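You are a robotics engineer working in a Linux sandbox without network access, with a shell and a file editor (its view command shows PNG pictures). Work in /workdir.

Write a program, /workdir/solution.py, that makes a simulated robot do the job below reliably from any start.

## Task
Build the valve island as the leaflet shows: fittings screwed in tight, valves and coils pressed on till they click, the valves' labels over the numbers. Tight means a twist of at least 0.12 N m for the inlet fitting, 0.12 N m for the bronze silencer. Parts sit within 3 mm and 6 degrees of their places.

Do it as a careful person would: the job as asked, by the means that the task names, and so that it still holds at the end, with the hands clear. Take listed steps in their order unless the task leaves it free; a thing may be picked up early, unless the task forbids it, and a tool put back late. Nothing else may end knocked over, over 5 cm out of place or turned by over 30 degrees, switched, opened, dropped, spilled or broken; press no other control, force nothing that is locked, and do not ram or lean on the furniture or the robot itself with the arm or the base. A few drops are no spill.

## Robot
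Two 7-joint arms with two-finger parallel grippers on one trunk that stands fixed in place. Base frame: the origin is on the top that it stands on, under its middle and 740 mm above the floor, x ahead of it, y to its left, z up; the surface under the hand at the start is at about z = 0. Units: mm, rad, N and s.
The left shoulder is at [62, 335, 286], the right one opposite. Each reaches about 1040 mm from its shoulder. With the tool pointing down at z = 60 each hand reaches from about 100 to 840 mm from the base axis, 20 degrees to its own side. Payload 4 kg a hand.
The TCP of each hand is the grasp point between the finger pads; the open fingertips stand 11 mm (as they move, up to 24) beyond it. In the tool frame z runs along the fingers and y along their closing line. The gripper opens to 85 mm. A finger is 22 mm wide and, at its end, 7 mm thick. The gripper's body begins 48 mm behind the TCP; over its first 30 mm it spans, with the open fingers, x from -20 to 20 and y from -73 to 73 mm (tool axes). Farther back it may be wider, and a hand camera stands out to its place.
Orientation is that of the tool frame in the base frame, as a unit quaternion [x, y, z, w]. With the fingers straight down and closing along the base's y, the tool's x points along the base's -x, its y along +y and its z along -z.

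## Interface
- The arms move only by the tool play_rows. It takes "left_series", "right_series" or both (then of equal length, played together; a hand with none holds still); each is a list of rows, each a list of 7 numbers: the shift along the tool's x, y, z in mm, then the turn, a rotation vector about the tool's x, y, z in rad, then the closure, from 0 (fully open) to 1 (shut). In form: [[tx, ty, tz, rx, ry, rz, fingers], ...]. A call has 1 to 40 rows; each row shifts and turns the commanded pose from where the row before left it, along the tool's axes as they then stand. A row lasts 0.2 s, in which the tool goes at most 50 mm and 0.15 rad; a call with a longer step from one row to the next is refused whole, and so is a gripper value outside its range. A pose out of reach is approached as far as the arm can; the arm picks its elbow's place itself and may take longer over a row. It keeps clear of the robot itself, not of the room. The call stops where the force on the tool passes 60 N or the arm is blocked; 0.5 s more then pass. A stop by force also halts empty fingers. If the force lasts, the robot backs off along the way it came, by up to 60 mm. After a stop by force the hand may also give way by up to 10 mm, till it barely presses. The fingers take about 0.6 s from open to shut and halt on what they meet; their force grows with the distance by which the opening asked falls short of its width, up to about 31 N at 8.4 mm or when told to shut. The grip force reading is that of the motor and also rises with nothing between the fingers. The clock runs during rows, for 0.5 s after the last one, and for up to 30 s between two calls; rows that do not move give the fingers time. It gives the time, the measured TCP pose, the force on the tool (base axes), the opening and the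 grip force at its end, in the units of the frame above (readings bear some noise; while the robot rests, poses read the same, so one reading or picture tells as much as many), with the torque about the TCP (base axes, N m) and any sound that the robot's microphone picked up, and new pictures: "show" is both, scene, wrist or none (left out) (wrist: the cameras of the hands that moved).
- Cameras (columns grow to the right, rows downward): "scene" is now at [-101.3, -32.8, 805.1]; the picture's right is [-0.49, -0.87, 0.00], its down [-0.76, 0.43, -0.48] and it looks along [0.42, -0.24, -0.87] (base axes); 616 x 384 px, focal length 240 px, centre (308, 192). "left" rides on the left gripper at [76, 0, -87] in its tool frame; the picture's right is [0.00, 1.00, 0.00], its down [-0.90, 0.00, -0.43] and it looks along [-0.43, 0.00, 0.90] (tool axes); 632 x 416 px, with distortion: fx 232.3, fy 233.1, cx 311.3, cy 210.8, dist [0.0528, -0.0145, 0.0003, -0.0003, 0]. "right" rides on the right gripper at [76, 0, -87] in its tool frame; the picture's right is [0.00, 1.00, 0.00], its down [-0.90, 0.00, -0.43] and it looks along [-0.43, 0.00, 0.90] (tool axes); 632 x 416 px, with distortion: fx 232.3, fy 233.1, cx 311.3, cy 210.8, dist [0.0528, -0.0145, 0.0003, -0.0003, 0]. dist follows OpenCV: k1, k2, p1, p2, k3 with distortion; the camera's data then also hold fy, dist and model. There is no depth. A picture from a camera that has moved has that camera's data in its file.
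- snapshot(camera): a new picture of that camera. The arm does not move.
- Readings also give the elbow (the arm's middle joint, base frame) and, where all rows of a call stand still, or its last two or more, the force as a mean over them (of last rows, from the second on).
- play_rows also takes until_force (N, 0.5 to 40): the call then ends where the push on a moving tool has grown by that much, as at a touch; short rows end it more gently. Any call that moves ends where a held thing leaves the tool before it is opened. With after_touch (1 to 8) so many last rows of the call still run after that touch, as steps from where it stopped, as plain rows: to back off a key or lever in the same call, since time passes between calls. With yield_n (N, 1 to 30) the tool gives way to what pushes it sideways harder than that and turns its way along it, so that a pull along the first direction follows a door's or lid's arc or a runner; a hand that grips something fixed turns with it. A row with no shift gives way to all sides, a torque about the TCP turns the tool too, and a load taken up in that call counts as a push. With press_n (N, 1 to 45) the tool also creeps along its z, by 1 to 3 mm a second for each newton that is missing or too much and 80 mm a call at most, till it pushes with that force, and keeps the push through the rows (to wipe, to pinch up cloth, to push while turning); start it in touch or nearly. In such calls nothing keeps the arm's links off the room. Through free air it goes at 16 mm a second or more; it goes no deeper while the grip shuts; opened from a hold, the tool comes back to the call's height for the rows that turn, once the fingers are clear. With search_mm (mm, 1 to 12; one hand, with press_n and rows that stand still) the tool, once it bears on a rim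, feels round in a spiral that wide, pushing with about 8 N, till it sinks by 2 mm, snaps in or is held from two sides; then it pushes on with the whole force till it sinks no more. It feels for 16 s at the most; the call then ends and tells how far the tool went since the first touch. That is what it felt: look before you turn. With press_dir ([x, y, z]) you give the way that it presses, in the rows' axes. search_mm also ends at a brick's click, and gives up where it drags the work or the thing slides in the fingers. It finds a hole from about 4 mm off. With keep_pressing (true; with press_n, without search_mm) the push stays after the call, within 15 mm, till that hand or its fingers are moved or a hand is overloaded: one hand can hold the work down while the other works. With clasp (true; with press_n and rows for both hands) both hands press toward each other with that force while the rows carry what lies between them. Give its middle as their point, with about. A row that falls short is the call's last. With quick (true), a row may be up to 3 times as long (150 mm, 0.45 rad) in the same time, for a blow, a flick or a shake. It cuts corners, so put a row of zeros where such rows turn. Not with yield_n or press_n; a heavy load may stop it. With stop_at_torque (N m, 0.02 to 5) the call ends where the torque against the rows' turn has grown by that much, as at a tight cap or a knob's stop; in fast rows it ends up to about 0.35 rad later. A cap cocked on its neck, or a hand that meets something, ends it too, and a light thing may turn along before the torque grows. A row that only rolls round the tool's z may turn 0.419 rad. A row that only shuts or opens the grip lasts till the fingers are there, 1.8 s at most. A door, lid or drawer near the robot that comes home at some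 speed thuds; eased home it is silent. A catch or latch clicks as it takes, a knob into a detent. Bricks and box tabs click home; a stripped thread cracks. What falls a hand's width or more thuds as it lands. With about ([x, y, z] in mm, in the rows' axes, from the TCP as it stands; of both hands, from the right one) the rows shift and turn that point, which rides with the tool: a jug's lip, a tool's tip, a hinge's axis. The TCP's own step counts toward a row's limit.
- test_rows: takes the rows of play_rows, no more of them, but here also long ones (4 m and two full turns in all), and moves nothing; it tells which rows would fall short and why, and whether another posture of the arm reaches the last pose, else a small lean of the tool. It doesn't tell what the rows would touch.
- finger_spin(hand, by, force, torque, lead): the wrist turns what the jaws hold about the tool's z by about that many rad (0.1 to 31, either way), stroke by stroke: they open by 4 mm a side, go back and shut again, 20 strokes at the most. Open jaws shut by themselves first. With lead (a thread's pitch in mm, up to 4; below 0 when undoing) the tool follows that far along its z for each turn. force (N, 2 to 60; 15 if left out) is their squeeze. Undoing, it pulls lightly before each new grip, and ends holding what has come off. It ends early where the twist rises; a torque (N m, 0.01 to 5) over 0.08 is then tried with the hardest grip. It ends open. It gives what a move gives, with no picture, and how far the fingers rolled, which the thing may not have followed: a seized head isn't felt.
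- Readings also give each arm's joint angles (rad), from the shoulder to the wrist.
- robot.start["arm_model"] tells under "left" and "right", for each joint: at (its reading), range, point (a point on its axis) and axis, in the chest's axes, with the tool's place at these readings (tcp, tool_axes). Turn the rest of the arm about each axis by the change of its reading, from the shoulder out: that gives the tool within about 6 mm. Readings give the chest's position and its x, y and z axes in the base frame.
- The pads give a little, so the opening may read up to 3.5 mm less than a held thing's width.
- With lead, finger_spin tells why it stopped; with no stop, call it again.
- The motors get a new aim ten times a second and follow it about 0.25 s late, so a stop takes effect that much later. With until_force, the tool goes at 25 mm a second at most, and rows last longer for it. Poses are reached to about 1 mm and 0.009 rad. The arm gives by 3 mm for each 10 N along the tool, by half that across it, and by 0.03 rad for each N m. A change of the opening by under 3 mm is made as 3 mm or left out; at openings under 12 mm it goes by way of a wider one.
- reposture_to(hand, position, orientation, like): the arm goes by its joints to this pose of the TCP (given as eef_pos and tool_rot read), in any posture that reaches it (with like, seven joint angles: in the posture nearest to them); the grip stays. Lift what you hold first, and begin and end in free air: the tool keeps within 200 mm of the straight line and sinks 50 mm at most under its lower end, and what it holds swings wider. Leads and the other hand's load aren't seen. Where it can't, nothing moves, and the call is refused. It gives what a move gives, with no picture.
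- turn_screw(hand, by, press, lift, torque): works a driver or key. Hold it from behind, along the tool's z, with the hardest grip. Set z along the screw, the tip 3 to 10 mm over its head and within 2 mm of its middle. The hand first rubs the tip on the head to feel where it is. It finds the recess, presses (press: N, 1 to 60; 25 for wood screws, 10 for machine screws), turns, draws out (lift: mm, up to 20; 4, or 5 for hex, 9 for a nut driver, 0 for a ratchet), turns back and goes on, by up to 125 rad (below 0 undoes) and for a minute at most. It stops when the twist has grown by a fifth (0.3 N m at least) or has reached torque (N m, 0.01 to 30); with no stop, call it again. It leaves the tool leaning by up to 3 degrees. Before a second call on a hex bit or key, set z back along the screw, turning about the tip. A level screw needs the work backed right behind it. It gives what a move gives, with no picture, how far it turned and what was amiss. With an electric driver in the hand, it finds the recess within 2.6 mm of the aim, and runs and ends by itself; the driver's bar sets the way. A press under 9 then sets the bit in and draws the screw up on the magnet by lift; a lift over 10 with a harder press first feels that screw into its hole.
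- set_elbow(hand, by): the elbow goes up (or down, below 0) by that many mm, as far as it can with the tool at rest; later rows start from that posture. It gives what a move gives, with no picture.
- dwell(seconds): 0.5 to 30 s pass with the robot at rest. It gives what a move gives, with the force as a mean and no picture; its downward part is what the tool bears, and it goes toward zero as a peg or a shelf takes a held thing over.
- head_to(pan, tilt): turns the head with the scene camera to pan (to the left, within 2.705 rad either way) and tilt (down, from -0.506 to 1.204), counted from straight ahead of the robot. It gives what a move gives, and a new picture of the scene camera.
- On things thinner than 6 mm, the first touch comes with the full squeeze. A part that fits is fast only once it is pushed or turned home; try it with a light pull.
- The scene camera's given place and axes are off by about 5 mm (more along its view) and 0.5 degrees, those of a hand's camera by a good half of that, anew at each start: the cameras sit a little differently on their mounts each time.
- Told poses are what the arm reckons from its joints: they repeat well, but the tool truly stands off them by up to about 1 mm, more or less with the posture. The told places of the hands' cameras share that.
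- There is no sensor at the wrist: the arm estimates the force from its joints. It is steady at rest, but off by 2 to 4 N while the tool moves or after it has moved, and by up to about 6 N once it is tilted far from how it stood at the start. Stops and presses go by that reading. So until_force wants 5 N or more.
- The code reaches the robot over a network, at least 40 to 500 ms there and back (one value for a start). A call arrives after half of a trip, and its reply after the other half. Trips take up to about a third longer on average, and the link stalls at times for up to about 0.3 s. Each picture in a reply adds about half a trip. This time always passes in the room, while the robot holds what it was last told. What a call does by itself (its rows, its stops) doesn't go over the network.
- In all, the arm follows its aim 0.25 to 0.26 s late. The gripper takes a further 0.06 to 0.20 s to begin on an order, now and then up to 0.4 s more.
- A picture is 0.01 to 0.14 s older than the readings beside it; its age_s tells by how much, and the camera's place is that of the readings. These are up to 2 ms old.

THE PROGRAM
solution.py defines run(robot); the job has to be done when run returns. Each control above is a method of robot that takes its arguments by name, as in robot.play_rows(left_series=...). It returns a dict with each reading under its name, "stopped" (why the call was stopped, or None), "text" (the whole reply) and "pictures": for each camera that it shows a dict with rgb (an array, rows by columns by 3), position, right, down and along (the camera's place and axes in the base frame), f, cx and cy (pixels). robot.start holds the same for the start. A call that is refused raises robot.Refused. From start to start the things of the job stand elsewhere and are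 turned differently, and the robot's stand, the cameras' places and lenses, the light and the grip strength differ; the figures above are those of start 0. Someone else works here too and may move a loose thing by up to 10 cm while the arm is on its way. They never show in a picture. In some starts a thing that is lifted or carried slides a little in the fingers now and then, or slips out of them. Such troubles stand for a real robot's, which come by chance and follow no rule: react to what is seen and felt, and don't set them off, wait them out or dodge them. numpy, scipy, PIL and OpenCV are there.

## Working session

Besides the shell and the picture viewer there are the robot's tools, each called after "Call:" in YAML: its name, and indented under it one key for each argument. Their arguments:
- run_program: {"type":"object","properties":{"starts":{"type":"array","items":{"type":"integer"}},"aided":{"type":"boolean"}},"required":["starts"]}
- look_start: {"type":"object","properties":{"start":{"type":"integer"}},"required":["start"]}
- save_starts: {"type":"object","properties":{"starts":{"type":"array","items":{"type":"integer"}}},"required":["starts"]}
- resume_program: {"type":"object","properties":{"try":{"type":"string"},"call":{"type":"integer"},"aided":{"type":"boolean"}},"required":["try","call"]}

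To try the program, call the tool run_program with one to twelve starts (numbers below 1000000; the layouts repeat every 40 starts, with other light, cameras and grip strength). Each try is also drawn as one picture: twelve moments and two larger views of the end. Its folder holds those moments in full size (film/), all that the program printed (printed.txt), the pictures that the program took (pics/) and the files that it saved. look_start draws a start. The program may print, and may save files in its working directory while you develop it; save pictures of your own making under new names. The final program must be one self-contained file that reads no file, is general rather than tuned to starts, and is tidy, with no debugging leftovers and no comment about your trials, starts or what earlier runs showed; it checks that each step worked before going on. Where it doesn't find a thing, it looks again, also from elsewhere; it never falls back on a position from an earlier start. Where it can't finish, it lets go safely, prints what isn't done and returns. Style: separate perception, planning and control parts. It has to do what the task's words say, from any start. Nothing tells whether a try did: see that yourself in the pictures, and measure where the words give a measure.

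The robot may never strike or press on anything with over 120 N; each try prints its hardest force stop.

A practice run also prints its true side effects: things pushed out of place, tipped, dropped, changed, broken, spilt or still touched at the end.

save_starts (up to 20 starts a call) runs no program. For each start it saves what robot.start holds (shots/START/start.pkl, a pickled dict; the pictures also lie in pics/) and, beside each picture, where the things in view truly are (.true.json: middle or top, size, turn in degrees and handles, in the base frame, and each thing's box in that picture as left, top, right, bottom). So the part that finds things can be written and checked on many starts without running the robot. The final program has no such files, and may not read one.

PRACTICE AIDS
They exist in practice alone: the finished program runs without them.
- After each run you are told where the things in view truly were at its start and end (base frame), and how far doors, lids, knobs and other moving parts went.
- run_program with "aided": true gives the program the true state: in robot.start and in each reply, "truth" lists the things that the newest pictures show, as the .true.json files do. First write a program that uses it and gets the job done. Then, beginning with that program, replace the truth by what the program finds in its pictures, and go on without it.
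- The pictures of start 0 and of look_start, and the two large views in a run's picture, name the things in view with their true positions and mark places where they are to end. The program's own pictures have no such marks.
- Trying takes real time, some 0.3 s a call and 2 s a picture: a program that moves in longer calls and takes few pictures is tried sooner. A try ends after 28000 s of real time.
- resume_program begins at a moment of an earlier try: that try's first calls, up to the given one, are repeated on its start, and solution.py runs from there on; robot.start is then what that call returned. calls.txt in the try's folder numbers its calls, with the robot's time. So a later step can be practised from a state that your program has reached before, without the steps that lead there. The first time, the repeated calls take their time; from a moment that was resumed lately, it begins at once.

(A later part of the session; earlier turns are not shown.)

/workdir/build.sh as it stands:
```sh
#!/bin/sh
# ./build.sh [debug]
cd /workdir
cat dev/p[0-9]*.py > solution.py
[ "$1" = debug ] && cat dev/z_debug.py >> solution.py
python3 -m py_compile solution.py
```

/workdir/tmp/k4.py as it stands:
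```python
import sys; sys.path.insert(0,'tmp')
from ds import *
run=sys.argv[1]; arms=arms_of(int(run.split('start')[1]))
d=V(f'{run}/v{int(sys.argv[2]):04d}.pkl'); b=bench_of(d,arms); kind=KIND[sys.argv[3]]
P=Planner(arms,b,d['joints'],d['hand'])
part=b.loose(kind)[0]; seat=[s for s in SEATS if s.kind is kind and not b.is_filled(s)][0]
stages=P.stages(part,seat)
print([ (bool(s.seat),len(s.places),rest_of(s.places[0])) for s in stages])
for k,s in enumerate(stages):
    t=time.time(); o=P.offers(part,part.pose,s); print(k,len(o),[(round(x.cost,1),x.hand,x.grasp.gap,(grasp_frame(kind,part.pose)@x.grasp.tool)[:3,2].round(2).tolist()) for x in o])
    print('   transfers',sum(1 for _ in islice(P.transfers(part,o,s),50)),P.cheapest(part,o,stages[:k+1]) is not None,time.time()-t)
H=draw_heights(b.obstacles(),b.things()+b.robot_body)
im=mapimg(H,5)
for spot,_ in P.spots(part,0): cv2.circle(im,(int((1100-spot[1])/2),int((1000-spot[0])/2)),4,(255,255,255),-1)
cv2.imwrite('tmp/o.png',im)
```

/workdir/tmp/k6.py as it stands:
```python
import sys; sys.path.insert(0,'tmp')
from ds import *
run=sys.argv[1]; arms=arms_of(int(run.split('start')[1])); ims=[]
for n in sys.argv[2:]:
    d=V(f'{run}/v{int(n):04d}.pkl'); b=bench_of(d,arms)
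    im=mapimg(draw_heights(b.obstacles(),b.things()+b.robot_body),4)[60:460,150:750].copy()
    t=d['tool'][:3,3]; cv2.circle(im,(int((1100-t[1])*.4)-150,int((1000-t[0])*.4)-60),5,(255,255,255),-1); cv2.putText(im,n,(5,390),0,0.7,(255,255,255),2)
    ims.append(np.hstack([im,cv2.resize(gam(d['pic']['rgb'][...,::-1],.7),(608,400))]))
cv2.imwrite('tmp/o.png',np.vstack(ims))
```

```bash
cd /workdir && export OMP_NUM_THREADS=1; ls runs/032_start126/v*.pkl | head -20 | tr '\n' ' '; sed -n 185,196p runs/032_start126/log.txt | cut -c1-200; cat tmp/ds.py | head -60; diff tmp/dev_c9/p4_bench.py dev/p4_bench.py
```

```text
runs/032_start126/v0012.pkl runs/032_start126/v0014.pkl runs/032_start126/v0017.pkl runs/032_start126/v0021.pkl runs/032_start126/v0023.pkl runs/032_start126/v0025.pkl runs/032_start126/v0030.pkl runs/032_start126/v0037.pkl runs/032_start126/v0046.pkl runs/032_start126/v0051.pkl runs/032_start126/v0057.pkl runs/032_start126/v0072.pkl runs/032_start126/v0077.pkl runs/032_start126/v0084.pkl runs/032_start126/v0090.pkl runs/032_start126/v0095.pkl runs/032_start126/v0101.pkl runs/032_start126/v0116.pkl runs/032_start126/v0121.pkl runs/032_start126/v0128.pkl   156 659 play r [239.9 -72.9  56.8] w 22.8 F [0.3, 0.0, 0.2]
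  157 660 play r [239.9 -72.4  56.8] w 22.8 F [1.8, -0.7, -0.1]
  158 661 play r [239.9 -72.4  56.8] w 22.8 F [1.8, -0.2, -0.2]
TWIST after 0.19 27.6 roll -1.678 [] None
  159 663 play r [239.6 -72.6  56.6] w 29.5 F [1.1, -1.5, -0.8]
  160 664 play r [239.4 -73.7 121.9] w 29.5 F [-0.7, -2.0, -1.1]
  161 view r [ 229.7 -146.8  202.5] cpu 52
>> The silencer 2 is fitted.
TAKE red valve [180.4 431.7  10. ] z[0.79, 0.62, 0.0] x-52 right tool [196.3 432.6  29.4] z[-0.26, 0.33, -0.91] x-52 w 26 16 -> lying [310.3 366.5  10. ] label 1.0 cpu 53
  163 667 play r [239.4 -73.8 121.6] w 41.5 F [-0.7, -2.1, -1.0]
  164 671 repo r [213.8 410.9  88. ] w 41.5 F [1.8, -0.3, -0.5]
  165 view r [275.8 332.4 131.8] cpu 53
import sys,time; sys.path.insert(0,'/workdir/tmp')
from lib import *
KIND={k.name:k for k in NEEDED}; KIND['solenoid coil']=COIL; KIND['bronze silencer']=SILENCER
def body_of(arms): return [(MAST,np.eye(4))]+[(COLUMN,shift(*a.foot)) for a in arms.values()]
def mkview(d,arms,things=()):
    bl=[(hand_outline(round(d['width'])),d['tool'])]+body_of(arms)+[l for h,a in arms.items() for l in a.outline(d['joints'][h],12)[:3]]
    return View(d['pic'],d['camera'],bl,things,d['mat'])
def build(run):
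    s=int(run.split('start')[1]); arms=arms_of(s); fs=sorted(glob.glob(run+'/v*.pkl')); ds=[V(f) for f in fs]
    M=ds[-1]['manifold']; vs=[mkview(d,arms,[(MANIFOLD,M)]) for d in ds]
    things={}
    for k,d in enumerate(ds):
        for t in d['truth']:
            if t['name'] in KIND: things.setdefault((t['name'],tuple(t['centre'])),[t,[]])[1].append(k)
    out=[]
    for (name,c),(t,ks) in things.items():
        kind=KIND[name]; c=np.array(c); 
        moved=NEEDED[kind]==1 and sum(n==name for n,_ in things)>1
        cand=[k for k in (ks if moved else range(len(ds))) if vs[k].shows(c[None])[0] and vs[k].frames(c,25)]
        cand=sorted(cand,key=lambda k: vs[k].scale(c))[:3]
        if not cand: continue
        best=(0,None)
        for resting in kind.rests:
            if kind is COIL and resting is not kind.rests[0]: continue
            if kind.family=='valve' and (rest_of(resting)=='upright')!=(c[2]>15): continue
            if kind.family=='fitting' and rest_of(resting)!='lying': continue
            for yaw in ([0] if kind is COIL else np.arange(36)*10*DEG):
              for roll in ([0,20,40] if kind.family=='fitting' else [0]):
                T=turn(Z,yaw)@resting@turn(Z,roll*DEG); T=shift(*((c-carry(T,kind.shape.middle))*(1,1,0)))@T
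                sc=sum(edge_support(vs[k],kind.shape,T) for k in cand[:1])
                T=refine([(vs[k],kind.shape,np.eye(4)) for k in cand[:2]],lambda v: shift(*(c+(*v[:2],0)))@turn(Z,v[2])@shift(*-c)@T,(1.5,1.5,0.1),(4,2.5,1.5))
                sc=np.mean([edge_support(vs[k],kind.shape,T) for k in cand])
                if sc>best[0]: best=(sc,T)
        out.append(dict(name=kind.name,c=c,T=best[1],sup=best[0],views=ks if moved else None,yaw=t['yaw']))
    return dict(run=run,s=s,fs=fs,M=M,things=out)
if __name__=='__main__':
    from multiprocessing import Pool
    cv2.setNumThreads(1)
    R=Pool(2).map(build,sorted(glob.glob('runs/017*')))
    pickle.dump(R,open('tmp/ds.pkl','wb'))
    for r in R: print(r['s'],len(r['things']),' '.join('%s:%.2f/%.1f'%(t['name'][:2],t['sup'],np.linalg.norm((carry(t['T'],KIND[t['name']].shape.middle)-t['c'])[:2])) for t in r['things']))
def bench_of(d,arms):
    b=Bench(body_of(arms)); b.manifold=d['manifold']; b.rack=d['rack']; b.ceiling=d['ceiling'].astype(np.float32); b.bare=d['bare'].copy(); b.sharpness=d['sharp'].astype(float)
    if 'seen' in d: b.seen=d['seen'].copy()
    SE={s.name:s for s in SEATS}
    for name,T,seat,hand,label,scale in d['parts']:
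        p=Part(type('S',(),dict(kind=KIND[name],pose=T,scale=scale,merit=1))); p.seat=SE.get(seat); p.hand=hand; p.label=label; b.parts.append(p)
    return b
def mapimg(H,z=3,top=300):
    im=cv2.applyColorMap(np.uint8(255*np.sqrt(np.clip(H/top,0,1)))[::-1,::-1],cv2.COLORMAP_TURBO); return cv2.resize(im,(220*z,140*z),interpolation=cv2.INTER_NEAREST)
def dump_bench(b):
    return dict(manifold=b.manifold,rack=b.rack,ceiling=b.ceiling.astype(np.uint16),bare=b.bare,seen=b.seen,sharp=b.sharpness.astype(np.float16),parts=[(p.kind.name,p.pose,p.seat and p.seat.name,p.hand,p.label,p.scale) for p in b.parts])
42a43,47
> def filled(heights, cells):
>     """A map without its holes and gaps of less than so many cells across."""
>     return cv2.morphologyEx(np.float32(heights), cv2.MORPH_CLOSE, np.ones((cells, cells)))
> 
> 
124,125c129
<         levels = [np.float32(level * patches(rest >= level, 6)) for level in (*LEVELS, TALL)]
<         return np.minimum(rest, widened(np.max(levels, 0), 2))
---
>         return filled(rest * widened(np.uint8(patches(rest > 0, 6)), 2), 3)
129c133
<         mat = cv2.morphologyEx(np.uint8(self.bare), cv2.MORPH_CLOSE, np.ones((9, 9))) > 0
---
>         mat = filled(self.bare, 9) > 0
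228,230c232,237
<         """Whether a sighting keeps out of the bench and the manifold."""
<         points = carry(inverse(self.manifold) @ seen.pose, seen.kind.shape.skin)
<         return np.mean(np.minimum(MANIFOLD.depth(points), points[:, 2]) < -4) < 0.1
---
>         """Whether a sighting keeps out of the bench and the manifold, and but for its holes out of the rack."""
>         points = carry(seen.pose, seen.kind.shape.skin)
>         sunk = (points[:, 2] < -4) | (MANIFOLD.depth(carry(inverse(self.manifold), points)) < -4)
>         if self.rack is not None and not in_rack(seen.pose):
>             sunk |= RACK.depth(carry(inverse(self.rack), points)) < -1.5
>         return sunk.mean() < 0.08
306,307c313,321
<     return refine(pieces, lambda values: T @ twist((*values[:2], 0, 0, 0, values[2])),
<                   (1.5, 1.5, 0.005), (4, 3, 2, 1.5))
---
> 
>     def fitted(start):
>         return refine(pieces, lambda values: start @ twist((*values[:2], 0, 0, 0, values[2])),
>                       (1.5, 1.5, 0.005), (2.5, 2, 1.5))
> 
>     def support(fit):
>         return sum(edge_fits(view, piece, fit @ place).sum() for _, piece, place in pieces)
> 
>     return max(map(fitted, [T] + likeliest_near(view, shape, T)), key=support)
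```

```bash
cd /workdir && export OMP_NUM_THREADS=1; cat tmp/c11.out | tail -n +32 | cut -c1-200; python3 tmp/k4.py runs/032_start126 161 "red valve"; cp tmp/o.png tmp/o1.png; python3 tmp/k6.py runs/032_start126 21 23 161 165
```

```text
111 cpu 29 way 104 i:Lr45R s:Rr42R s:Ll7w17Lr42R r:Ru55R w:Ru25R b:Ru35R tight y:RlRu25*R g:Ru25*R15 o:Ru25R15 c:R15 c:R c:R c:L15 c:L c:L30 c:L c:L c:R15
72 cpu 36 way 89 i:Rr35R s:Rl7Rr42R s:Rl7Rr32R r:Rl25w26Ru25R w:Lu25L15 b:Llw26Lu25L15 y:Lu45L15 g:Ll*w26Ru25R15 o:Lu45L c:R15 c:R c:R15 c:R c:R c:R15 c:R c:R15 c:R
[(True, 1, 'upright'), (False, 120, 'upright'), (False, 240, 'lying')]
0 0 []
   transfers 0 False 0.022626399993896484
1 0 []
   transfers 0 False 0.24627304077148438
2 12 [(np.float64(2.8), 'left', 16, [0.44, -0.56, -0.71]), (np.float64(3.0), 'left', 16, [0.44, -0.56, -0.71]), (np.float64(3.4), 'left', 16, [-0.16, -0.13, -0.98]), (np.float64(4.0), 'left', 16, [-0.44, 0.56, -0.71]), (np.float64(4.3), 'left', 16, [-0.16, -0.13, -0.98]), (np.float64(4.8), 'left', 7, [0.44, -0.56, -0.71]), (np.float64(0.5), 'right', 16, [-0.26, 0.33, -0.91]), (np.float64(1.0), 'right', 16, [-0.26, 0.33, -0.91]), (np.float64(1.4), 'right', 16, [-0.44, 0.56, -0.71]), (np.float64(2.5), 'right', 7, [-0.26, 0.33, -0.91]), (np.float64(3.0), 'right', 7, [-0.26, 0.33, -0.91]), (np.float64(3.3), 'right', 7, [-0.26, 0.33, -0.91])]
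   transfers 50 True 3.416106939315796
```

View /workdir/tmp/o.png

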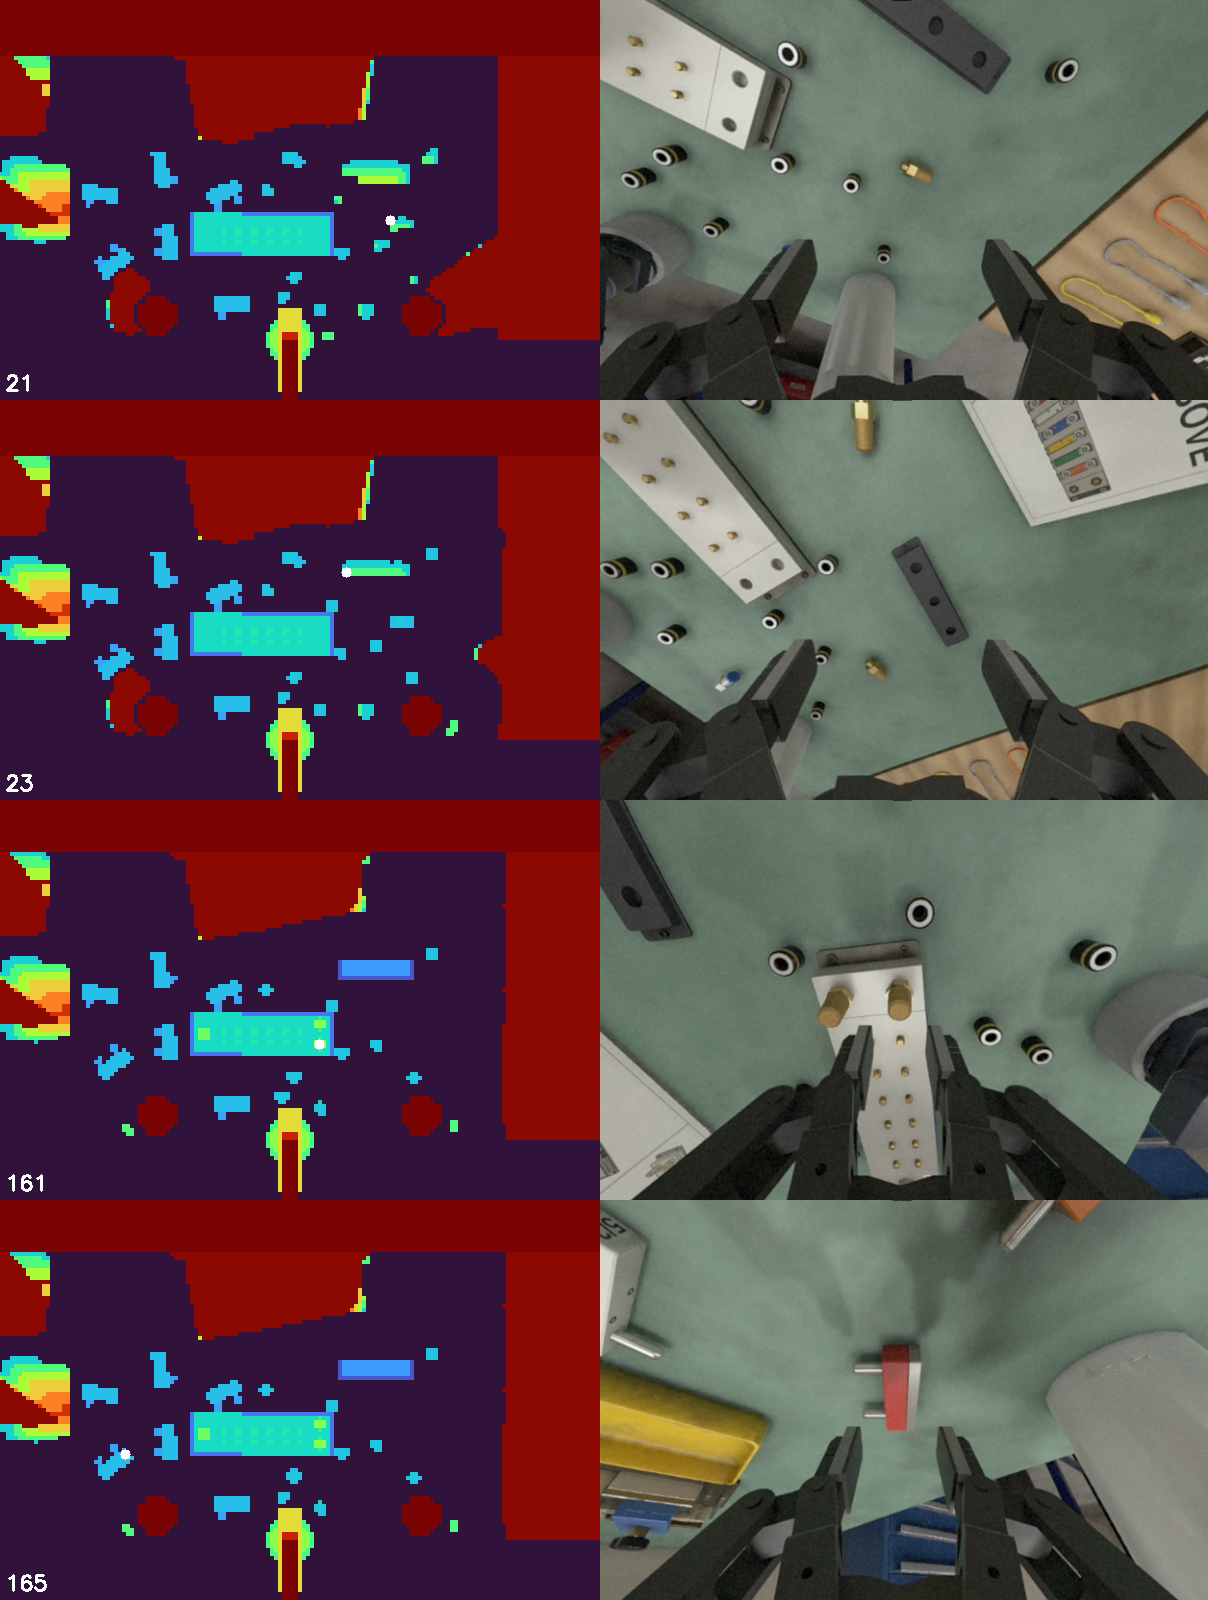

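```bash
cd /workdir && cp -r dev tmp/dev_c10 && ./build.sh debug && sleep 100; cat tmp/c11.out | tail -n +34 | cut -c1-200; grep -c "STUCK\|NOROUTE\|NODELIV" tmp/c11.out
```

```text
114 cpu 28 way 82 i:Ru25R s:Ru32R s:Ru32L r:Lu55L w:Lu25*R b:RlRu35L y:Llw26Lu35L15 g:Llw26Ru45R o:Ru45*L c:L c:L c:L c:L c:L15 c:R30 c:R15 c:R15 c:R15
73 cpu 43 way 89 i:Rr45R s:Rr32R s:Lr42L r:Rl25w26Lu35L15 b:Lu25L15 y:Lu45L15 g:Lu25*L15 o:Ll*w26Ru35R15 c:R c:R c:R30 c:R c:R15 c:R15 c:R15 c:L15 c:L15
75 cpu 28 way 87 i:Rr25w19R s:Rl28Lr32R s:Rl7Ru32*L r:Lu35L15 w:Lu45L15 b:Lu35*L15 y:Lu35L15 g:Lu45L15 o:Ll25w26Ru35R15 c:R30 c:R c:L c:L c:L30 c:L15 c:L30 c:R15
156 cpu 35 way 96 i:Rr25R s:Rl28Lr52R3 s:Ru32L3 r:Lu25L w:Rlw26Ru25R15 b:Ru45R15 y:Ru35*L15 g:Lu25L o:Lu25R15 c:Ru15*R15 c:L c:L30 c:L15 c:R15 c:R30 c:R15 c:R30 c:R15
77 cpu 35 way 100 i:RlLr25R s:Lr32L s:Rr42L r:Lu35L15 w:Ll25w26Lu35*L15 b:Ru35*R y:Rlw26Lu35L15 g:Ru25R o:Ru35R15 c:Ru15*R c:L15 c:L c:L c:L c:L c:L15 c:L c:L
78 cpu 43 way 84 i:Rr45R s:Rl7Rr42*R s:Ll7Lr32L r:Lu45L w:Lu35L15 b:Ll12Lu45L y:Ll45w26Ru25R g:Ru35R o:RlRu25R c:Ru15*R c:R15 c:R15 c:R15 c:R15 c:R15 c:R15 c:R15 c:R30
79 cpu 26 way 83 i:Rr25w19R s:Rr42R s:Rr42R r:Ru25R15 w:Ll25w26Lu35L15 b:Lu25L y:Lu25L g:Llw26Ru25R15 o:Ru35R15 c:R c:R c:R c:R c:R c:R c:R15 c:R30 c:L
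1
```

Call:
run_program:
  starts: [125,127,79,166,167,165,199,161,164,174,176,196]
  aided: true

```text
start 125: the program ran to its end; ended at 1848 s after 818 calls; force stops 0; side effects: none; picture: runs/033_start125/film.png
truly, at the start (base frame, mm): red valve middle [375.0, 294.0, 10.0], turned -76.0 degrees; white valve middle [107.0, 104.0, 10.0], turned -131.0 degrees; blue valve middle [214.0, 478.0, 10.0], turned 38.0 degrees; yellow valve middle [445.0, 52.0, 10.0], turned -132.0 degrees; green valve middle [215.0, 319.0, 10.0], turned -99.0 degrees; orange valve middle [496.0, 352.0, 10.0], turned -39.0 degrees; solenoid coil middle [148.0, -133.0, 11.0], turned 178.0 degrees; solenoid coil middle [180.0, -373.0, 11.0], turned 41.0 degrees; solenoid coil middle [146.0, -290.0, 11.0], turned 167.0 degrees; solenoid coil middle [307.0, -119.0, 11.0], turned 11.0 degrees; solenoid coil middle [342.0, -176.0, 11.0], turned 40.0 degrees; solenoid coil middle [605.0, -207.0, 11.0], turned -137.0 degrees; solenoid coil middle [179.0, -213.0, 11.0], turned 19.0 degrees; solenoid coil middle [451.0, -24.0, 11.0], turned -90.0 degrees; solenoid coil middle [308.0, -264.0, 11.0], turned -123.0 degrees; inlet fitting middle [247.0, -202.0, 12.0], turned -106.0 degrees
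truly, at the end (base frame, mm): red valve middle [265.0, 166.0, 54.0], turned -90.0 degrees; white valve middle [265.0, 127.0, 54.0], turned -90.0 degrees; blue valve middle [265.0, 89.0, 54.0], turned -90.0 degrees; yellow valve middle [265.0, 51.0, 54.0], turned -90.0 degrees; green valve middle [265.0, 13.0, 54.0], turned -90.0 degrees; orange valve middle [265.0, -25.0, 54.0], turned -90.0 degrees; solenoid coil middle [292.0, 128.0, 67.0], turned -122.0 degrees; solenoid coil middle [238.0, -25.0, 67.0], turned 0.0 degrees; solenoid coil middle [292.0, 13.0, 67.0], turned -162.0 degrees; solenoid coil middle [292.0, 166.0, 67.0], turned -49.0 degrees; solenoid coil middle [292.0, 89.0, 67.0], turned 100.0 degrees; solenoid coil middle [292.0, -25.0, 67.0], turned -76.0 degrees; solenoid coil middle [238.0, 89.0, 67.0], turned -11.0 degrees; solenoid coil middle [238.0, 166.0, 67.0], turned -92.0 degrees; solenoid coil middle [292.0, 51.0, 67.0], turned -93.0 degrees; inlet fitting middle [265.0, 213.0, 40.0], turned 174.0 degrees
The valve island is built.

start 127: the program ran to its end; ended at 2146 s after 919 calls; force stops 0; side effects: none; picture: runs/033_start127/film.png
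truly, at the start (base frame, mm): red valve middle [347.0, -373.0, 10.0], turned -54.0 degrees; white valve middle [273.0, -110.0, 10.0], turned -96.0 degrees; blue valve middle [422.0, -258.0, 10.0], turned 2.0 degrees; yellow valve middle [207.0, 47.0, 10.0], turned -30.0 degrees; green valve middle [95.0, -241.0, 10.0], turned -173.0 degrees; orange valve middle [73.0, -98.0, 10.0], turned 55.0 degrees; solenoid coil middle [232.0, -857.0, 11.0], turned -30.0 degrees; solenoid coil middle [327.0, -702.0, 11.0], turned -16.0 degrees; solenoid coil middle [591.0, -656.0, 11.0], turned 64.0 degrees; solenoid coil middle [328.0, -532.0, 11.0], turned -112.0 degrees; solenoid coil middle [86.0, -671.0, 11.0], turned 126.0 degrees; solenoid coil middle [491.0, -829.0, 11.0], turned 8.0 degrees; solenoid coil middle [352.0, -584.0, 11.0], turned 94.0 degrees; solenoid coil middle [135.0, -611.0, 11.0], turned -145.0 degrees; solenoid coil middle [328.0, -819.0, 11.0], turned -36.0 degrees; inlet fitting middle [224.0, -786.0, 12.0], turned -6.0 degrees
truly, at the end (base frame, mm): red valve middle [265.0, -335.0, 54.0], turned -90.0 degrees; white valve middle [265.0, -373.0, 54.0], turned -90.0 degrees; blue valve middle [265.0, -411.0, 54.0], turned -90.0 degrees; yellow valve middle [265.0, -449.0, 54.0], turned -90.0 degrees; green valve middle [265.0, -487.0, 54.0], turned -90.0 degrees; orange valve middle [265.0, -525.0, 54.0], turned -90.0 degrees; solenoid coil middle [292.0, -525.0, 67.0], turned 29.0 degrees; solenoid coil middle [292.0, -411.0, 67.0], turned 45.0 degrees; solenoid coil middle [292.0, -487.0, 67.0], turned 123.0 degrees; solenoid coil middle [292.0, -335.0, 67.0], turned -111.0 degrees; solenoid coil middle [238.0, -411.0, 67.0], turned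 154.0 degrees; solenoid coil middle [238.0, -525.0, 67.0], turned 97.0 degrees; solenoid coil middle [238.0, -335.0, 67.0], turned 95.0 degrees; solenoid coil middle [292.0, -373.0, 67.0], turned -126.0 degrees; solenoid coil middle [292.0, -449.0, 67.0], turned 24.0 degrees; inlet fitting middle [265.0, -287.0, 40.0], turned -148.0 degrees
The valve island is built.

start 79: the program ran to its end; ended at 2186 s after 790 calls; force stops 0; side effects: none; picture: runs/033_start79/film.png
truly, at the start (base frame, mm): red valve middle [145.0, 232.0, 10.0], turned -127.0 degrees; white valve middle [229.0, 407.0, 10.0], turned 14.0 degrees; blue valve middle [335.0, 339.0, 10.0], turned 26.0 degrees; yellow valve middle [374.0, 203.0, 10.0], turned -146.0 degrees; green valve middle [461.0, 460.0, 10.0], turned -12.0 degrees; orange valve middle [398.0, 263.0, 10.0], turned -137.0 degrees; solenoid coil middle [200.0, -100.0, 11.0], turned 162.0 degrees; solenoid coil middle [241.0, -205.0, 11.0], turned -53.0 degrees; solenoid coil middle [14.0, -187.0, 11.0], turned -7.0 degrees; solenoid coil middle [119.0, 134.0, 11.0], turned 164.0 degrees; solenoid coil middle [164.0, 35.0, 11.0], turned -12.0 degrees; solenoid coil middle [428.0, -32.0, 11.0], turned -139.0 degrees; solenoid coil middle [341.0, 139.0, 11.0], turned 128.0 degrees; solenoid coil middle [509.0, -184.0, 11.0], turned 92.0 degrees; solenoid coil middle [365.0, 22.0, 11.0], turned 166.0 degrees; inlet fitting middle [149.0, -133.0, 12.0], turned 107.0 degrees
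truly, at the end (base frame, mm): red valve middle [265.0, 165.0, 54.0], turned -90.0 degrees; white valve middle [265.0, 127.0, 54.0], turned -90.0 degrees; blue valve middle [265.0, 89.0, 54.0], turned -90.0 degrees; yellow valve middle [265.0, 51.0, 54.0], turned -90.0 degrees; green valve middle [265.0, 13.0, 54.0], turned -90.0 degrees; orange valve middle [265.0, -25.0, 54.0], turned -90.0 degrees; solenoid coil middle [292.0, 165.0, 67.0], turned -109.0 degrees; solenoid coil middle [292.0, 13.0, 67.0], turned 8.0 degrees; solenoid coil middle [238.0, -25.0, 67.0], turned 25.0 degrees; solenoid coil middle [292.0, 127.0, 67.0], turned 105.0 degrees; solenoid coil middle [238.0, 89.0, 67.0], turned -12.0 degrees; solenoid coil middle [292.0, 51.0, 67.0], turned -109.0 degrees; solenoid coil middle [238.0, 165.0, 67.0], turned 128.0 degrees; solenoid coil middle [292.0, -25.0, 67.0], turned 122.0 degrees; solenoid coil middle [292.0, 89.0, 67.0], turned 166.0 degrees; inlet fitting middle [265.0, 213.0, 40.0], turned -63.0 degrees
The valve island is built.

start 166: the program ran to its end; ended at 1860 s after 641 calls; force stops 0; side effects: none; picture: runs/033_start166/film.png
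truly, at the start (base frame, mm): red valve middle [199.0, 444.0, 10.0], turned -7.0 degrees; white valve middle [355.0, 475.0, 10.0], turned 88.0 degrees; blue valve middle [359.0, 161.0, 10.0], turned 156.0 degrees; yellow valve middle [426.0, 312.0, 10.0], turned -164.0 degrees; green valve middle [79.0, 146.0, 10.0], turned 100.0 degrees; orange valve middle [246.0, 311.0, 10.0], turned 50.0 degrees; solenoid coil middle [108.0, 18.0, 11.0], turned 160.0 degrees; solenoid coil middle [155.0, -309.0, 11.0], turned 79.0 degrees; solenoid coil middle [218.0, -130.0, 11.0], turned -150.0 degrees; solenoid coil middle [374.0, 58.0, 11.0], turned -27.0 degrees; solenoid coil middle [334.0, -104.0, 11.0], turned -7.0 degrees; solenoid coil middle [159.0, -11.0, 11.0], turned -66.0 degrees; solenoid coil middle [464.0, -355.0, 11.0], turned -141.0 degrees; solenoid coil middle [238.0, -216.0, 11.0], turned -83.0 degrees; solenoid coil middle [78.0, -78.0, 11.0], turned 18.0 degrees; inlet fitting middle [73.0, -180.0, 12.0], turned 6.0 degrees
truly, at the end (base frame, mm): red valve middle [265.0, 165.0, 54.0], turned -90.0 degrees; white valve middle [265.0, 127.0, 54.0], turned -90.0 degrees; blue valve middle [265.0, 89.0, 54.0], turned -90.0 degrees; yellow valve middle [265.0, 51.0, 54.0], turned -90.0 degrees; green valve middle [265.0, 13.0, 54.0], turned -90.0 degrees; orange valve middle [265.0, -25.0, 54.0], turned -90.0 degrees; solenoid coil middle [292.0, 89.0, 67.0], turned 129.0 degrees; solenoid coil middle [292.0, -25.0, 67.0], turned 139.0 degrees; solenoid coil middle [238.0, 89.0, 67.0], turned -92.0 degrees; solenoid coil middle [238.0, 165.0, 67.0], turned 3.0 degrees; solenoid coil middle [292.0, 165.0, 67.0], turned -37.0 degrees; solenoid coil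 middle [292.0, 127.0, 67.0], turned -63.0 degrees; solenoid coil middle [238.0, -25.0, 67.0], turned -75.0 degrees; solenoid coil middle [292.0, 13.0, 67.0], turned -52.0 degrees; solenoid coil middle [292.0, 51.0, 67.0], turned 51.0 degrees; inlet fitting middle [265.0, 213.0, 40.0], turned 152.0 degrees
The valve island is built.

start 167: the program ran to its end; ended at 1563 s after 758 calls; force stops 0; side effects: none; picture: runs/033_start167/film.png
truly, at the start (base frame, mm): red valve middle [347.0, -373.0, 10.0], turned -54.0 degrees; white valve middle [273.0, -110.0, 10.0], turned -96.0 degrees; blue valve middle [422.0, -258.0, 10.0], turned 2.0 degrees; yellow valve middle [207.0, 47.0, 10.0], turned -30.0 degrees; green valve middle [95.0, -241.0, 10.0], turned -173.0 degrees; orange valve middle [73.0, -98.0, 10.0], turned 55.0 degrees; solenoid coil middle [232.0, -857.0, 11.0], turned -30.0 degrees; solenoid coil middle [327.0, -702.0, 11.0], turned -16.0 degrees; solenoid coil middle [591.0, -656.0, 11.0], turned 64.0 degrees; solenoid coil middle [328.0, -532.0, 11.0], turned -112.0 degrees; solenoid coil middle [86.0, -671.0, 11.0], turned 126.0 degrees; solenoid coil middle [491.0, -829.0, 11.0], turned 8.0 degrees; solenoid coil middle [352.0, -584.0, 11.0], turned 94.0 degrees; solenoid coil middle [135.0, -611.0, 11.0], turned -145.0 degrees; solenoid coil middle [328.0, -819.0, 11.0], turned -36.0 degrees; inlet fitting middle [224.0, -786.0, 12.0], turned -6.0 degrees
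truly, at the end (base frame, mm): red valve middle [265.0, -335.0, 54.0], turned -90.0 degrees; white valve middle [265.0, -373.0, 54.0], turned -90.0 degrees; blue valve middle [265.0, -411.0, 54.0], turned -90.0 degrees; yellow valve middle [265.0, -449.0, 54.0], turned -90.0 degrees; green valve middle [265.0, -487.0, 54.0], turned -90.0 degrees; orange valve middle [265.0, -525.0, 54.0], turned -90.0 degrees; solenoid coil middle [292.0, -525.0, 67.0], turned 30.0 degrees; solenoid coil middle [292.0, -410.0, 67.0], turned 45.0 degrees; solenoid coil middle [292.0, -487.0, 67.0], turned 124.0 degrees; solenoid coil middle [292.0, -335.0, 67.0], turned -111.0 degrees; solenoid coil middle [238.0, -411.0, 67.0], turned 156.0 degrees; solenoid coil middle [238.0, -525.0, 67.0], turned 97.0 degrees; solenoid coil middle [238.0, -335.0, 67.0], turned 95.0 degrees; solenoid coil middle [292.0, -373.0, 67.0], turned -145.0 degrees; solenoid coil middle [292.0, -449.0, 67.0], turned 24.0 degrees; inlet fitting middle [265.0, -287.0, 40.0], turned 28.0 degrees
The valve island is built.

start 165: the program ran to its end; ended at 1799 s after 821 calls; force stops 0; side effects: none; picture: runs/033_start165/film.png
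truly, at the start (base frame, mm): red valve middle [375.0, 294.0, 10.0], turned -76.0 degrees; white valve middle [107.0, 104.0, 10.0], turned -131.0 degrees; blue valve middle [214.0, 478.0, 10.0], turned 38.0 degrees; yellow valve middle [445.0, 52.0, 10.0], turned -132.0 degrees; green valve middle [215.0, 319.0, 10.0], turned -99.0 degrees; orange valve middle [496.0, 352.0, 10.0], turned -39.0 degrees; solenoid coil middle [148.0, -133.0, 11.0], turned 178.0 degrees; solenoid coil middle [180.0, -373.0, 11.0], turned 41.0 degrees; solenoid coil middle [146.0, -290.0, 11.0], turned 167.0 degrees; solenoid coil middle [307.0, -119.0, 11.0], turned 11.0 degrees; solenoid coil middle [342.0, -176.0, 11.0], turned 40.0 degrees; solenoid coil middle [605.0, -207.0, 11.0], turned -137.0 degrees; solenoid coil middle [179.0, -213.0, 11.0], turned 19.0 degrees; solenoid coil middle [451.0, -24.0, 11.0], turned -90.0 degrees; solenoid coil middle [308.0, -264.0, 11.0], turned -123.0 degrees; inlet fitting middle [247.0, -202.0, 12.0], turned -106.0 degrees
truly, at the end (base frame, mm): red valve middle [265.0, 165.0, 54.0], turned -90.0 degrees; white valve middle [265.0, 127.0, 54.0], turned -90.0 degrees; blue valve middle [265.0, 89.0, 54.0], turned -90.0 degrees; yellow valve middle [265.0, 51.0, 54.0], turned -90.0 degrees; green valve middle [265.0, 13.0, 54.0], turned -90.0 degrees; orange valve middle [265.0, -25.0, 54.0], turned -90.0 degrees; solenoid coil middle [292.0, 127.0, 67.0], turned 178.0 degrees; solenoid coil middle [238.0, -25.0, 67.0], turned 63.0 degrees; solenoid coil middle [292.0, 13.0, 67.0], turned 137.0 degrees; solenoid coil middle [292.0, 165.0, 67.0], turned 74.0 degrees; solenoid coil middle [292.0, 89.0, 67.0], turned 40.0 degrees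; solenoid coil middle [292.0, -25.0, 67.0], turned -99.0 degrees; solenoid coil middle [238.0, 89.0, 67.0], turned 0.0 degrees; solenoid coil middle [238.0, 165.0, 67.0], turned -30.0 degrees; solenoid coil middle [292.0, 51.0, 67.0], turned -62.0 degrees; inlet fitting middle [265.0, 213.0, 40.0], turned 175.0 degrees
The valve island is built.

start 199: the program ran to its end; ended at 1709 s after 749 calls; force stops 0; side effects: none; picture: runs/033_start199/film.png
truly, at the start (base frame, mm): red valve middle [144.0, 232.0, 10.0], turned -127.0 degrees; white valve middle [228.0, 407.0, 10.0], turned 14.0 degrees; blue valve middle [335.0, 339.0, 10.0], turned 26.0 degrees; yellow valve middle [374.0, 203.0, 10.0], turned -146.0 degrees; green valve middle [460.0, 460.0, 10.0], turned -12.0 degrees; orange valve middle [397.0, 263.0, 10.0], turned -137.0 degrees; solenoid coil middle [200.0, -100.0, 11.0], turned 162.0 degrees; solenoid coil middle [241.0, -205.0, 11.0], turned -53.0 degrees; solenoid coil middle [14.0, -187.0, 11.0], turned -7.0 degrees; solenoid coil middle [119.0, 134.0, 11.0], turned 164.0 degrees; solenoid coil middle [164.0, 35.0, 11.0], turned -12.0 degrees; solenoid coil middle [428.0, -32.0, 11.0], turned -139.0 degrees; solenoid coil middle [341.0, 139.0, 11.0], turned 128.0 degrees; solenoid coil middle [509.0, -184.0, 11.0], turned 92.0 degrees; solenoid coil middle [365.0, 22.0, 11.0], turned 166.0 degrees; inlet fitting middle [149.0, -133.0, 12.0], turned 107.0 degrees
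truly, at the end (base frame, mm): red valve middle [265.0, 165.0, 54.0], turned -90.0 degrees; white valve middle [265.0, 127.0, 54.0], turned -90.0 degrees; blue valve middle [265.0, 89.0, 54.0], turned -90.0 degrees; yellow valve middle [265.0, 51.0, 54.0], turned -90.0 degrees; green valve middle [265.0, 13.0, 54.0], turned -90.0 degrees; orange valve middle [265.0, -25.0, 54.0], turned -90.0 degrees; solenoid coil middle [292.0, 165.0, 67.0], turned 161.0 degrees; solenoid coil middle [292.0, 13.0, 67.0], turned 7.0 degrees; solenoid coil middle [238.0, -25.0, 67.0], turned 56.0 degrees; solenoid coil middle [292.0, 127.0, 67.0], turned 105.0 degrees; solenoid coil middle [238.0, 89.0, 67.0], turned -14.0 degrees; solenoid coil middle [292.0, 51.0, 67.0], turned -109.0 degrees; solenoid coil middle [238.0, 165.0, 67.0], turned 128.0 degrees; solenoid coil middle [292.0, -25.0, 67.0], turned 122.0 degrees; solenoid coil middle [292.0, 89.0, 67.0], turned 165.0 degrees; inlet fitting middle [265.0, 213.0, 40.0], turned 0.0 degrees
The valve island is built.

start 161: the program ran to its end; ended at 1878 s after 751 calls; force stops 0; side effects: none; picture: runs/033_start161/film.png
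truly, at the start (base frame, mm): red valve middle [319.0, 300.0, 10.0], turned -143.0 degrees; white valve middle [169.0, 385.0, 10.0], turned 111.0 degrees; blue valve middle [158.0, 158.0, 24.0], turned 0.0 degrees; yellow valve middle [399.0, 56.0, 10.0], turned 102.0 degrees; green valve middle [395.0, 389.0, 10.0], turned 7.0 degrees; orange valve middle [498.0, 404.0, 10.0], turned -64.0 degrees; solenoid coil middle [-19.0, -211.0, 11.0], turned -104.0 degrees; solenoid coil middle [219.0, -384.0, 11.0], turned 66.0 degrees; solenoid coil middle [205.0, -214.0, 11.0], turned -16.0 degrees; solenoid coil middle [280.0, -248.0, 11.0], turned 145.0 degrees; solenoid coil middle [146.0, -59.0, 11.0], turned 177.0 degrees; solenoid coil middle [307.0, -297.0, 11.0], turned -74.0 degrees; solenoid coil middle [278.0, -81.0, 11.0], turned 128.0 degrees; solenoid coil middle [274.0, -19.0, 11.0], turned 123.0 degrees; solenoid coil middle [315.0, -168.0, 11.0], turned 152.0 degrees; inlet fitting middle [390.0, -22.0, 12.0], turned -41.0 degrees
truly, at the end (base frame, mm): red valve middle [215.0, 115.0, 54.0], turned -90.0 degrees; white valve middle [215.0, 77.0, 54.0], turned -90.0 degrees; blue valve middle [215.0, 39.0, 54.0], turned -90.0 degrees; yellow valve middle [215.0, 1.0, 54.0], turned -90.0 degrees; green valve middle [215.0, -37.0, 54.0], turned -90.0 degrees; orange valve middle [215.0, -75.0, 54.0], turned -90.0 degrees; solenoid coil middle [242.0, -75.0, 67.0], turned -74.0 degrees; solenoid coil middle [188.0, -75.0, 67.0], turned 35.0 degrees; solenoid coil middle [188.0, 39.0, 67.0], turned -20.0 degrees; solenoid coil middle [242.0, 1.0, 67.0], turned 175.0 degrees; solenoid coil middle [242.0, 115.0, 67.0], turned 179.0 degrees; solenoid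 coil middle [242.0, -37.0, 67.0], turned -15.0 degrees; solenoid coil middle [242.0, 77.0, 67.0], turned 98.0 degrees; solenoid coil middle [188.0, 115.0, 67.0], turned 92.0 degrees; solenoid coil middle [242.0, 39.0, 67.0], turned 154.0 degrees; inlet fitting middle [215.0, 163.0, 40.0], turned 156.0 degrees
The valve island is built.

start 164: the program ran to its end; ended at 2061 s after 714 calls; force stops 0; side effects: none; picture: runs/033_start164/film.png
truly, at the start (base frame, mm): red valve middle [273.0, 244.0, 24.0], turned -178.0 degrees; white valve middle [84.0, 217.0, 10.0], turned -107.0 degrees; blue valve middle [364.0, 223.0, 10.0], turned 138.0 degrees; yellow valve middle [221.0, 394.0, 10.0], turned -147.0 degrees; green valve middle [266.0, 547.0, 10.0], turned -15.0 degrees; orange valve middle [497.0, 434.0, 10.0], turned -127.0 degrees; solenoid coil middle [229.0, -256.0, 11.0], turned 177.0 degrees; solenoid coil middle [328.0, 83.0, 11.0], turned 133.0 degrees; solenoid coil middle [137.0, -90.0, 11.0], turned 131.0 degrees; solenoid coil middle [142.0, 94.0, 11.0], turned -85.0 degrees; solenoid coil middle [289.0, -299.0, 11.0], turned -177.0 degrees; solenoid coil middle [413.0, 112.0, 11.0], turned 143.0 degrees; solenoid coil middle [258.0, -34.0, 11.0], turned -20.0 degrees; solenoid coil middle [30.0, -164.0, 11.0], turned 157.0 degrees; solenoid coil middle [555.0, -99.0, 11.0], turned 95.0 degrees; inlet fitting middle [-33.0, 89.0, 12.0], turned -9.0 degrees
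truly, at the end (base frame, mm): red valve middle [273.0, 244.0, 24.0], turned -178.0 degrees; white valve middle [84.0, 217.0, 10.0], turned -107.0 degrees; blue valve middle [364.0, 223.0, 10.0], turned 138.0 degrees; yellow valve middle [221.0, 394.0, 10.0], turned -147.0 degrees; green valve middle [266.0, 547.0, 10.0], turned -15.0 degrees; orange valve middle [497.0, 434.0, 10.0], turned -127.0 degrees; solenoid coil middle [229.0, -256.0, 11.0], turned 177.0 degrees; solenoid coil middle [328.0, 83.0, 11.0], turned 133.0 degrees; solenoid coil middle [137.0, -90.0, 11.0], turned 131.0 degrees; solenoid coil middle [142.0, 94.0, 11.0], turned -85.0 degrees; solenoid coil middle [287.0, -300.0, 11.0], turned -178.0 degrees; solenoid coil middle [413.0, 112.0, 11.0], turned 143.0 degrees; solenoid coil middle [258.0, -34.0, 11.0], turned -20.0 degrees; solenoid coil middle [30.0, -164.0, 11.0], turned 157.0 degrees; solenoid coil middle [555.0, -99.0, 11.0], turned 95.0 degrees; inlet fitting middle [215.0, 313.0, 40.0], turned 169.0 degrees
Gave up: no red valve was found

start 174: the program ran to its end; ended at 2074 s after 869 calls; force stops 1, the hardest at 60 N; side effects: none; picture: runs/033_start174/film.png
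truly, at the start (base frame, mm): red valve middle [243.0, 315.0, 10.0], turned 69.0 degrees; white valve middle [60.0, 154.0, 10.0], turned 135.0 degrees; blue valve middle [464.0, 400.0, 10.0], turned -173.0 degrees; yellow valve middle [369.0, 58.0, 10.0], turned 147.0 degrees; green valve middle [384.0, 245.0, 10.0], turned 85.0 degrees; orange valve middle [351.0, 357.0, 10.0], turned 42.0 degrees; solenoid coil middle [44.0, -96.0, 11.0], turned 110.0 degrees; solenoid coil middle [320.0, -249.0, 11.0], turned -129.0 degrees; solenoid coil middle [270.0, -341.0, 11.0], turned 40.0 degrees; solenoid coil middle [273.0, -165.0, 11.0], turned -70.0 degrees; solenoid coil middle [525.0, -397.0, 11.0], turned -135.0 degrees; solenoid coil middle [290.0, -443.0, 11.0], turned -107.0 degrees; solenoid coil middle [238.0, -386.0, 11.0], turned 32.0 degrees; solenoid coil middle [77.0, 35.0, 11.0], turned 110.0 degrees; solenoid coil middle [244.0, -284.0, 11.0], turned 74.0 degrees; inlet fitting middle [183.0, -264.0, 12.0], turned 150.0 degrees
truly, at the end (base frame, mm): red valve middle [215.0, 65.0, 54.0], turned -90.0 degrees; white valve middle [215.0, 27.0, 54.0], turned -90.0 degrees; blue valve middle [215.0, -11.0, 54.0], turned -90.0 degrees; yellow valve middle [215.0, -49.0, 54.0], turned -91.0 degrees; green valve middle [215.0, -87.0, 54.0], turned -90.0 degrees; orange valve middle [215.0, -125.0, 54.0], turned -90.0 degrees; solenoid coil middle [242.0, 27.0, 67.0], turned 139.0 degrees; solenoid coil middle [242.0, -11.0, 67.0], turned -99.0 degrees; solenoid coil middle [188.0, -11.0, 67.0], turned -21.0 degrees; solenoid coil middle [188.0, -125.0, 67.0], turned -12.0 degrees; solenoid coil middle [242.0, -125.0, 67.0], turned 15.0 degrees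; solenoid coil middle [242.0, -87.0, 67.0], turned -137.0 degrees; solenoid coil middle [242.0, -49.0, 67.0], turned 1.0 degrees; solenoid coil middle [188.0, 65.0, 67.0], turned 170.0 degrees; solenoid coil middle [242.0, 65.0, 67.0], turned 35.0 degrees; inlet fitting middle [215.0, 113.0, 40.0], turned -88.0 degrees
The valve island is built.

start 176: the program ran to its end; ended at 1763 s after 715 calls; force stops 0; side effects: none; picture: runs/033_start176/film.png
truly, at the start (base frame, mm): red valve middle [410.0, -32.0, 10.0], turned 94.0 degrees; white valve middle [412.0, 158.0, 10.0], turned 166.0 degrees; blue valve middle [299.0, 294.0, 10.0], turned 99.0 degrees; yellow valve middle [262.0, 111.0, 10.0], turned -23.0 degrees; green valve middle [147.0, 193.0, 10.0], turned 73.0 degrees; orange valve middle [435.0, 262.0, 10.0], turned 98.0 degrees; solenoid coil middle [51.0, -479.0, 11.0], turned -98.0 degrees; solenoid coil middle [375.0, -289.0, 11.0], turned -45.0 degrees; solenoid coil middle [105.0, -153.0, 11.0], turned -152.0 degrees; solenoid coil middle [337.0, -408.0, 11.0], turned -62.0 degrees; solenoid coil middle [548.0, -401.0, 11.0], turned 60.0 degrees; solenoid coil middle [260.0, -417.0, 11.0], turned -180.0 degrees; solenoid coil middle [217.0, -320.0, 11.0], turned -36.0 degrees; solenoid coil middle [194.0, -266.0, 11.0], turned -175.0 degrees; solenoid coil middle [343.0, -135.0, 11.0], turned 125.0 degrees; inlet fitting middle [454.0, -271.0, 12.0], turned 115.0 degrees
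truly, at the end (base frame, mm): red valve middle [265.0, -35.0, 54.0], turned -90.0 degrees; white valve middle [265.0, -73.0, 54.0], turned -90.0 degrees; blue valve middle [265.0, -111.0, 54.0], turned -90.0 degrees; yellow valve middle [265.0, -149.0, 54.0], turned -90.0 degrees; green valve middle [265.0, -187.0, 54.0], turned -90.0 degrees; orange valve middle [265.0, -225.0, 54.0], turned -90.0 degrees; solenoid coil middle [238.0, -225.0, 67.0], turned -7.0 degrees; solenoid coil middle [292.0, -111.0, 67.0], turned -16.0 degrees; solenoid coil middle [292.0, -73.0, 67.0], turned -152.0 degrees; solenoid coil middle [292.0, -188.0, 67.0], turned -88.0 degrees; solenoid coil middle [292.0, -224.0, 67.0], turned -152.0 degrees; solenoid coil middle [292.0, -149.0, 67.0], turned 150.0 degrees; solenoid coil middle [238.0, -111.0, 67.0], turned -10.0 degrees; solenoid coil middle [292.0, -35.0, 67.0], turned -146.0 degrees; solenoid coil middle [238.0, -35.0, 67.0], turned 95.0 degrees; inlet fitting middle [265.0, 13.0, 40.0], turned 30.0 degrees
The valve island is built.

start 196: the program ran to its end; ended at 1873 s after 784 calls; force stops 0; side effects: none; picture: runs/033_start196/film.png
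truly, at the start (base frame, mm): red valve middle [417.0, -145.0, 10.0], turned 94.0 degrees; white valve middle [112.0, 123.0, 10.0], turned 32.0 degrees; blue valve middle [163.0, -117.0, 10.0], turned 14.0 degrees; yellow valve middle [111.0, -16.0, 10.0], turned 12.0 degrees; green valve middle [475.0, 200.0, 10.0], turned -167.0 degrees; orange valve middle [351.0, 44.0, 10.0], turned -159.0 degrees; solenoid coil middle [542.0, -503.0, 11.0], turned 77.0 degrees; solenoid coil middle [333.0, -411.0, 11.0], turned 20.0 degrees; solenoid coil middle [324.0, -331.0, 11.0], turned 171.0 degrees; solenoid coil middle [393.0, -602.0, 11.0], turned -34.0 degrees; solenoid coil middle [455.0, -346.0, 11.0], turned -123.0 degrees; solenoid coil middle [66.0, -498.0, 11.0], turned 2.0 degrees; solenoid coil middle [195.0, -292.0, 11.0], turned 98.0 degrees; solenoid coil middle [109.0, -269.0, 11.0], turned -4.0 degrees; solenoid coil middle [486.0, -507.0, 11.0], turned 149.0 degrees; inlet fitting middle [502.0, -653.0, 12.0], turned 163.0 degrees
truly, at the end (base frame, mm): red valve middle [265.0, -135.0, 54.0], turned -90.0 degrees; white valve middle [265.0, -173.0, 54.0], turned -90.0 degrees; blue valve middle [265.0, -211.0, 54.0], turned -90.0 degrees; yellow valve middle [265.0, -249.0, 54.0], turned -90.0 degrees; green valve middle [265.0, -287.0, 54.0], turned -90.0 degrees; orange valve middle [265.0, -325.0, 54.0], turned -90.0 degrees; solenoid coil middle [292.0, -325.0, 67.0], turned 136.0 degrees; solenoid coil middle [238.0, -211.0, 67.0], turned 80.0 degrees; solenoid coil middle [292.0, -135.0, 67.0], turned -158.0 degrees; solenoid coil middle [238.0, -325.0, 67.0], turned -35.0 degrees; solenoid coil middle [292.0, -211.0, 67.0], turned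 -154.0 degrees; solenoid coil middle [292.0, -249.0, 67.0], turned 122.0 degrees; solenoid coil middle [238.0, -135.0, 67.0], turned 98.0 degrees; solenoid coil middle [292.0, -173.0, 67.0], turned 26.0 degrees; solenoid coil middle [292.0, -287.0, 67.0], turned 179.0 degrees; inlet fitting middle [265.0, -87.0, 40.0], turned 0.0 degrees
The valve island is built.
```

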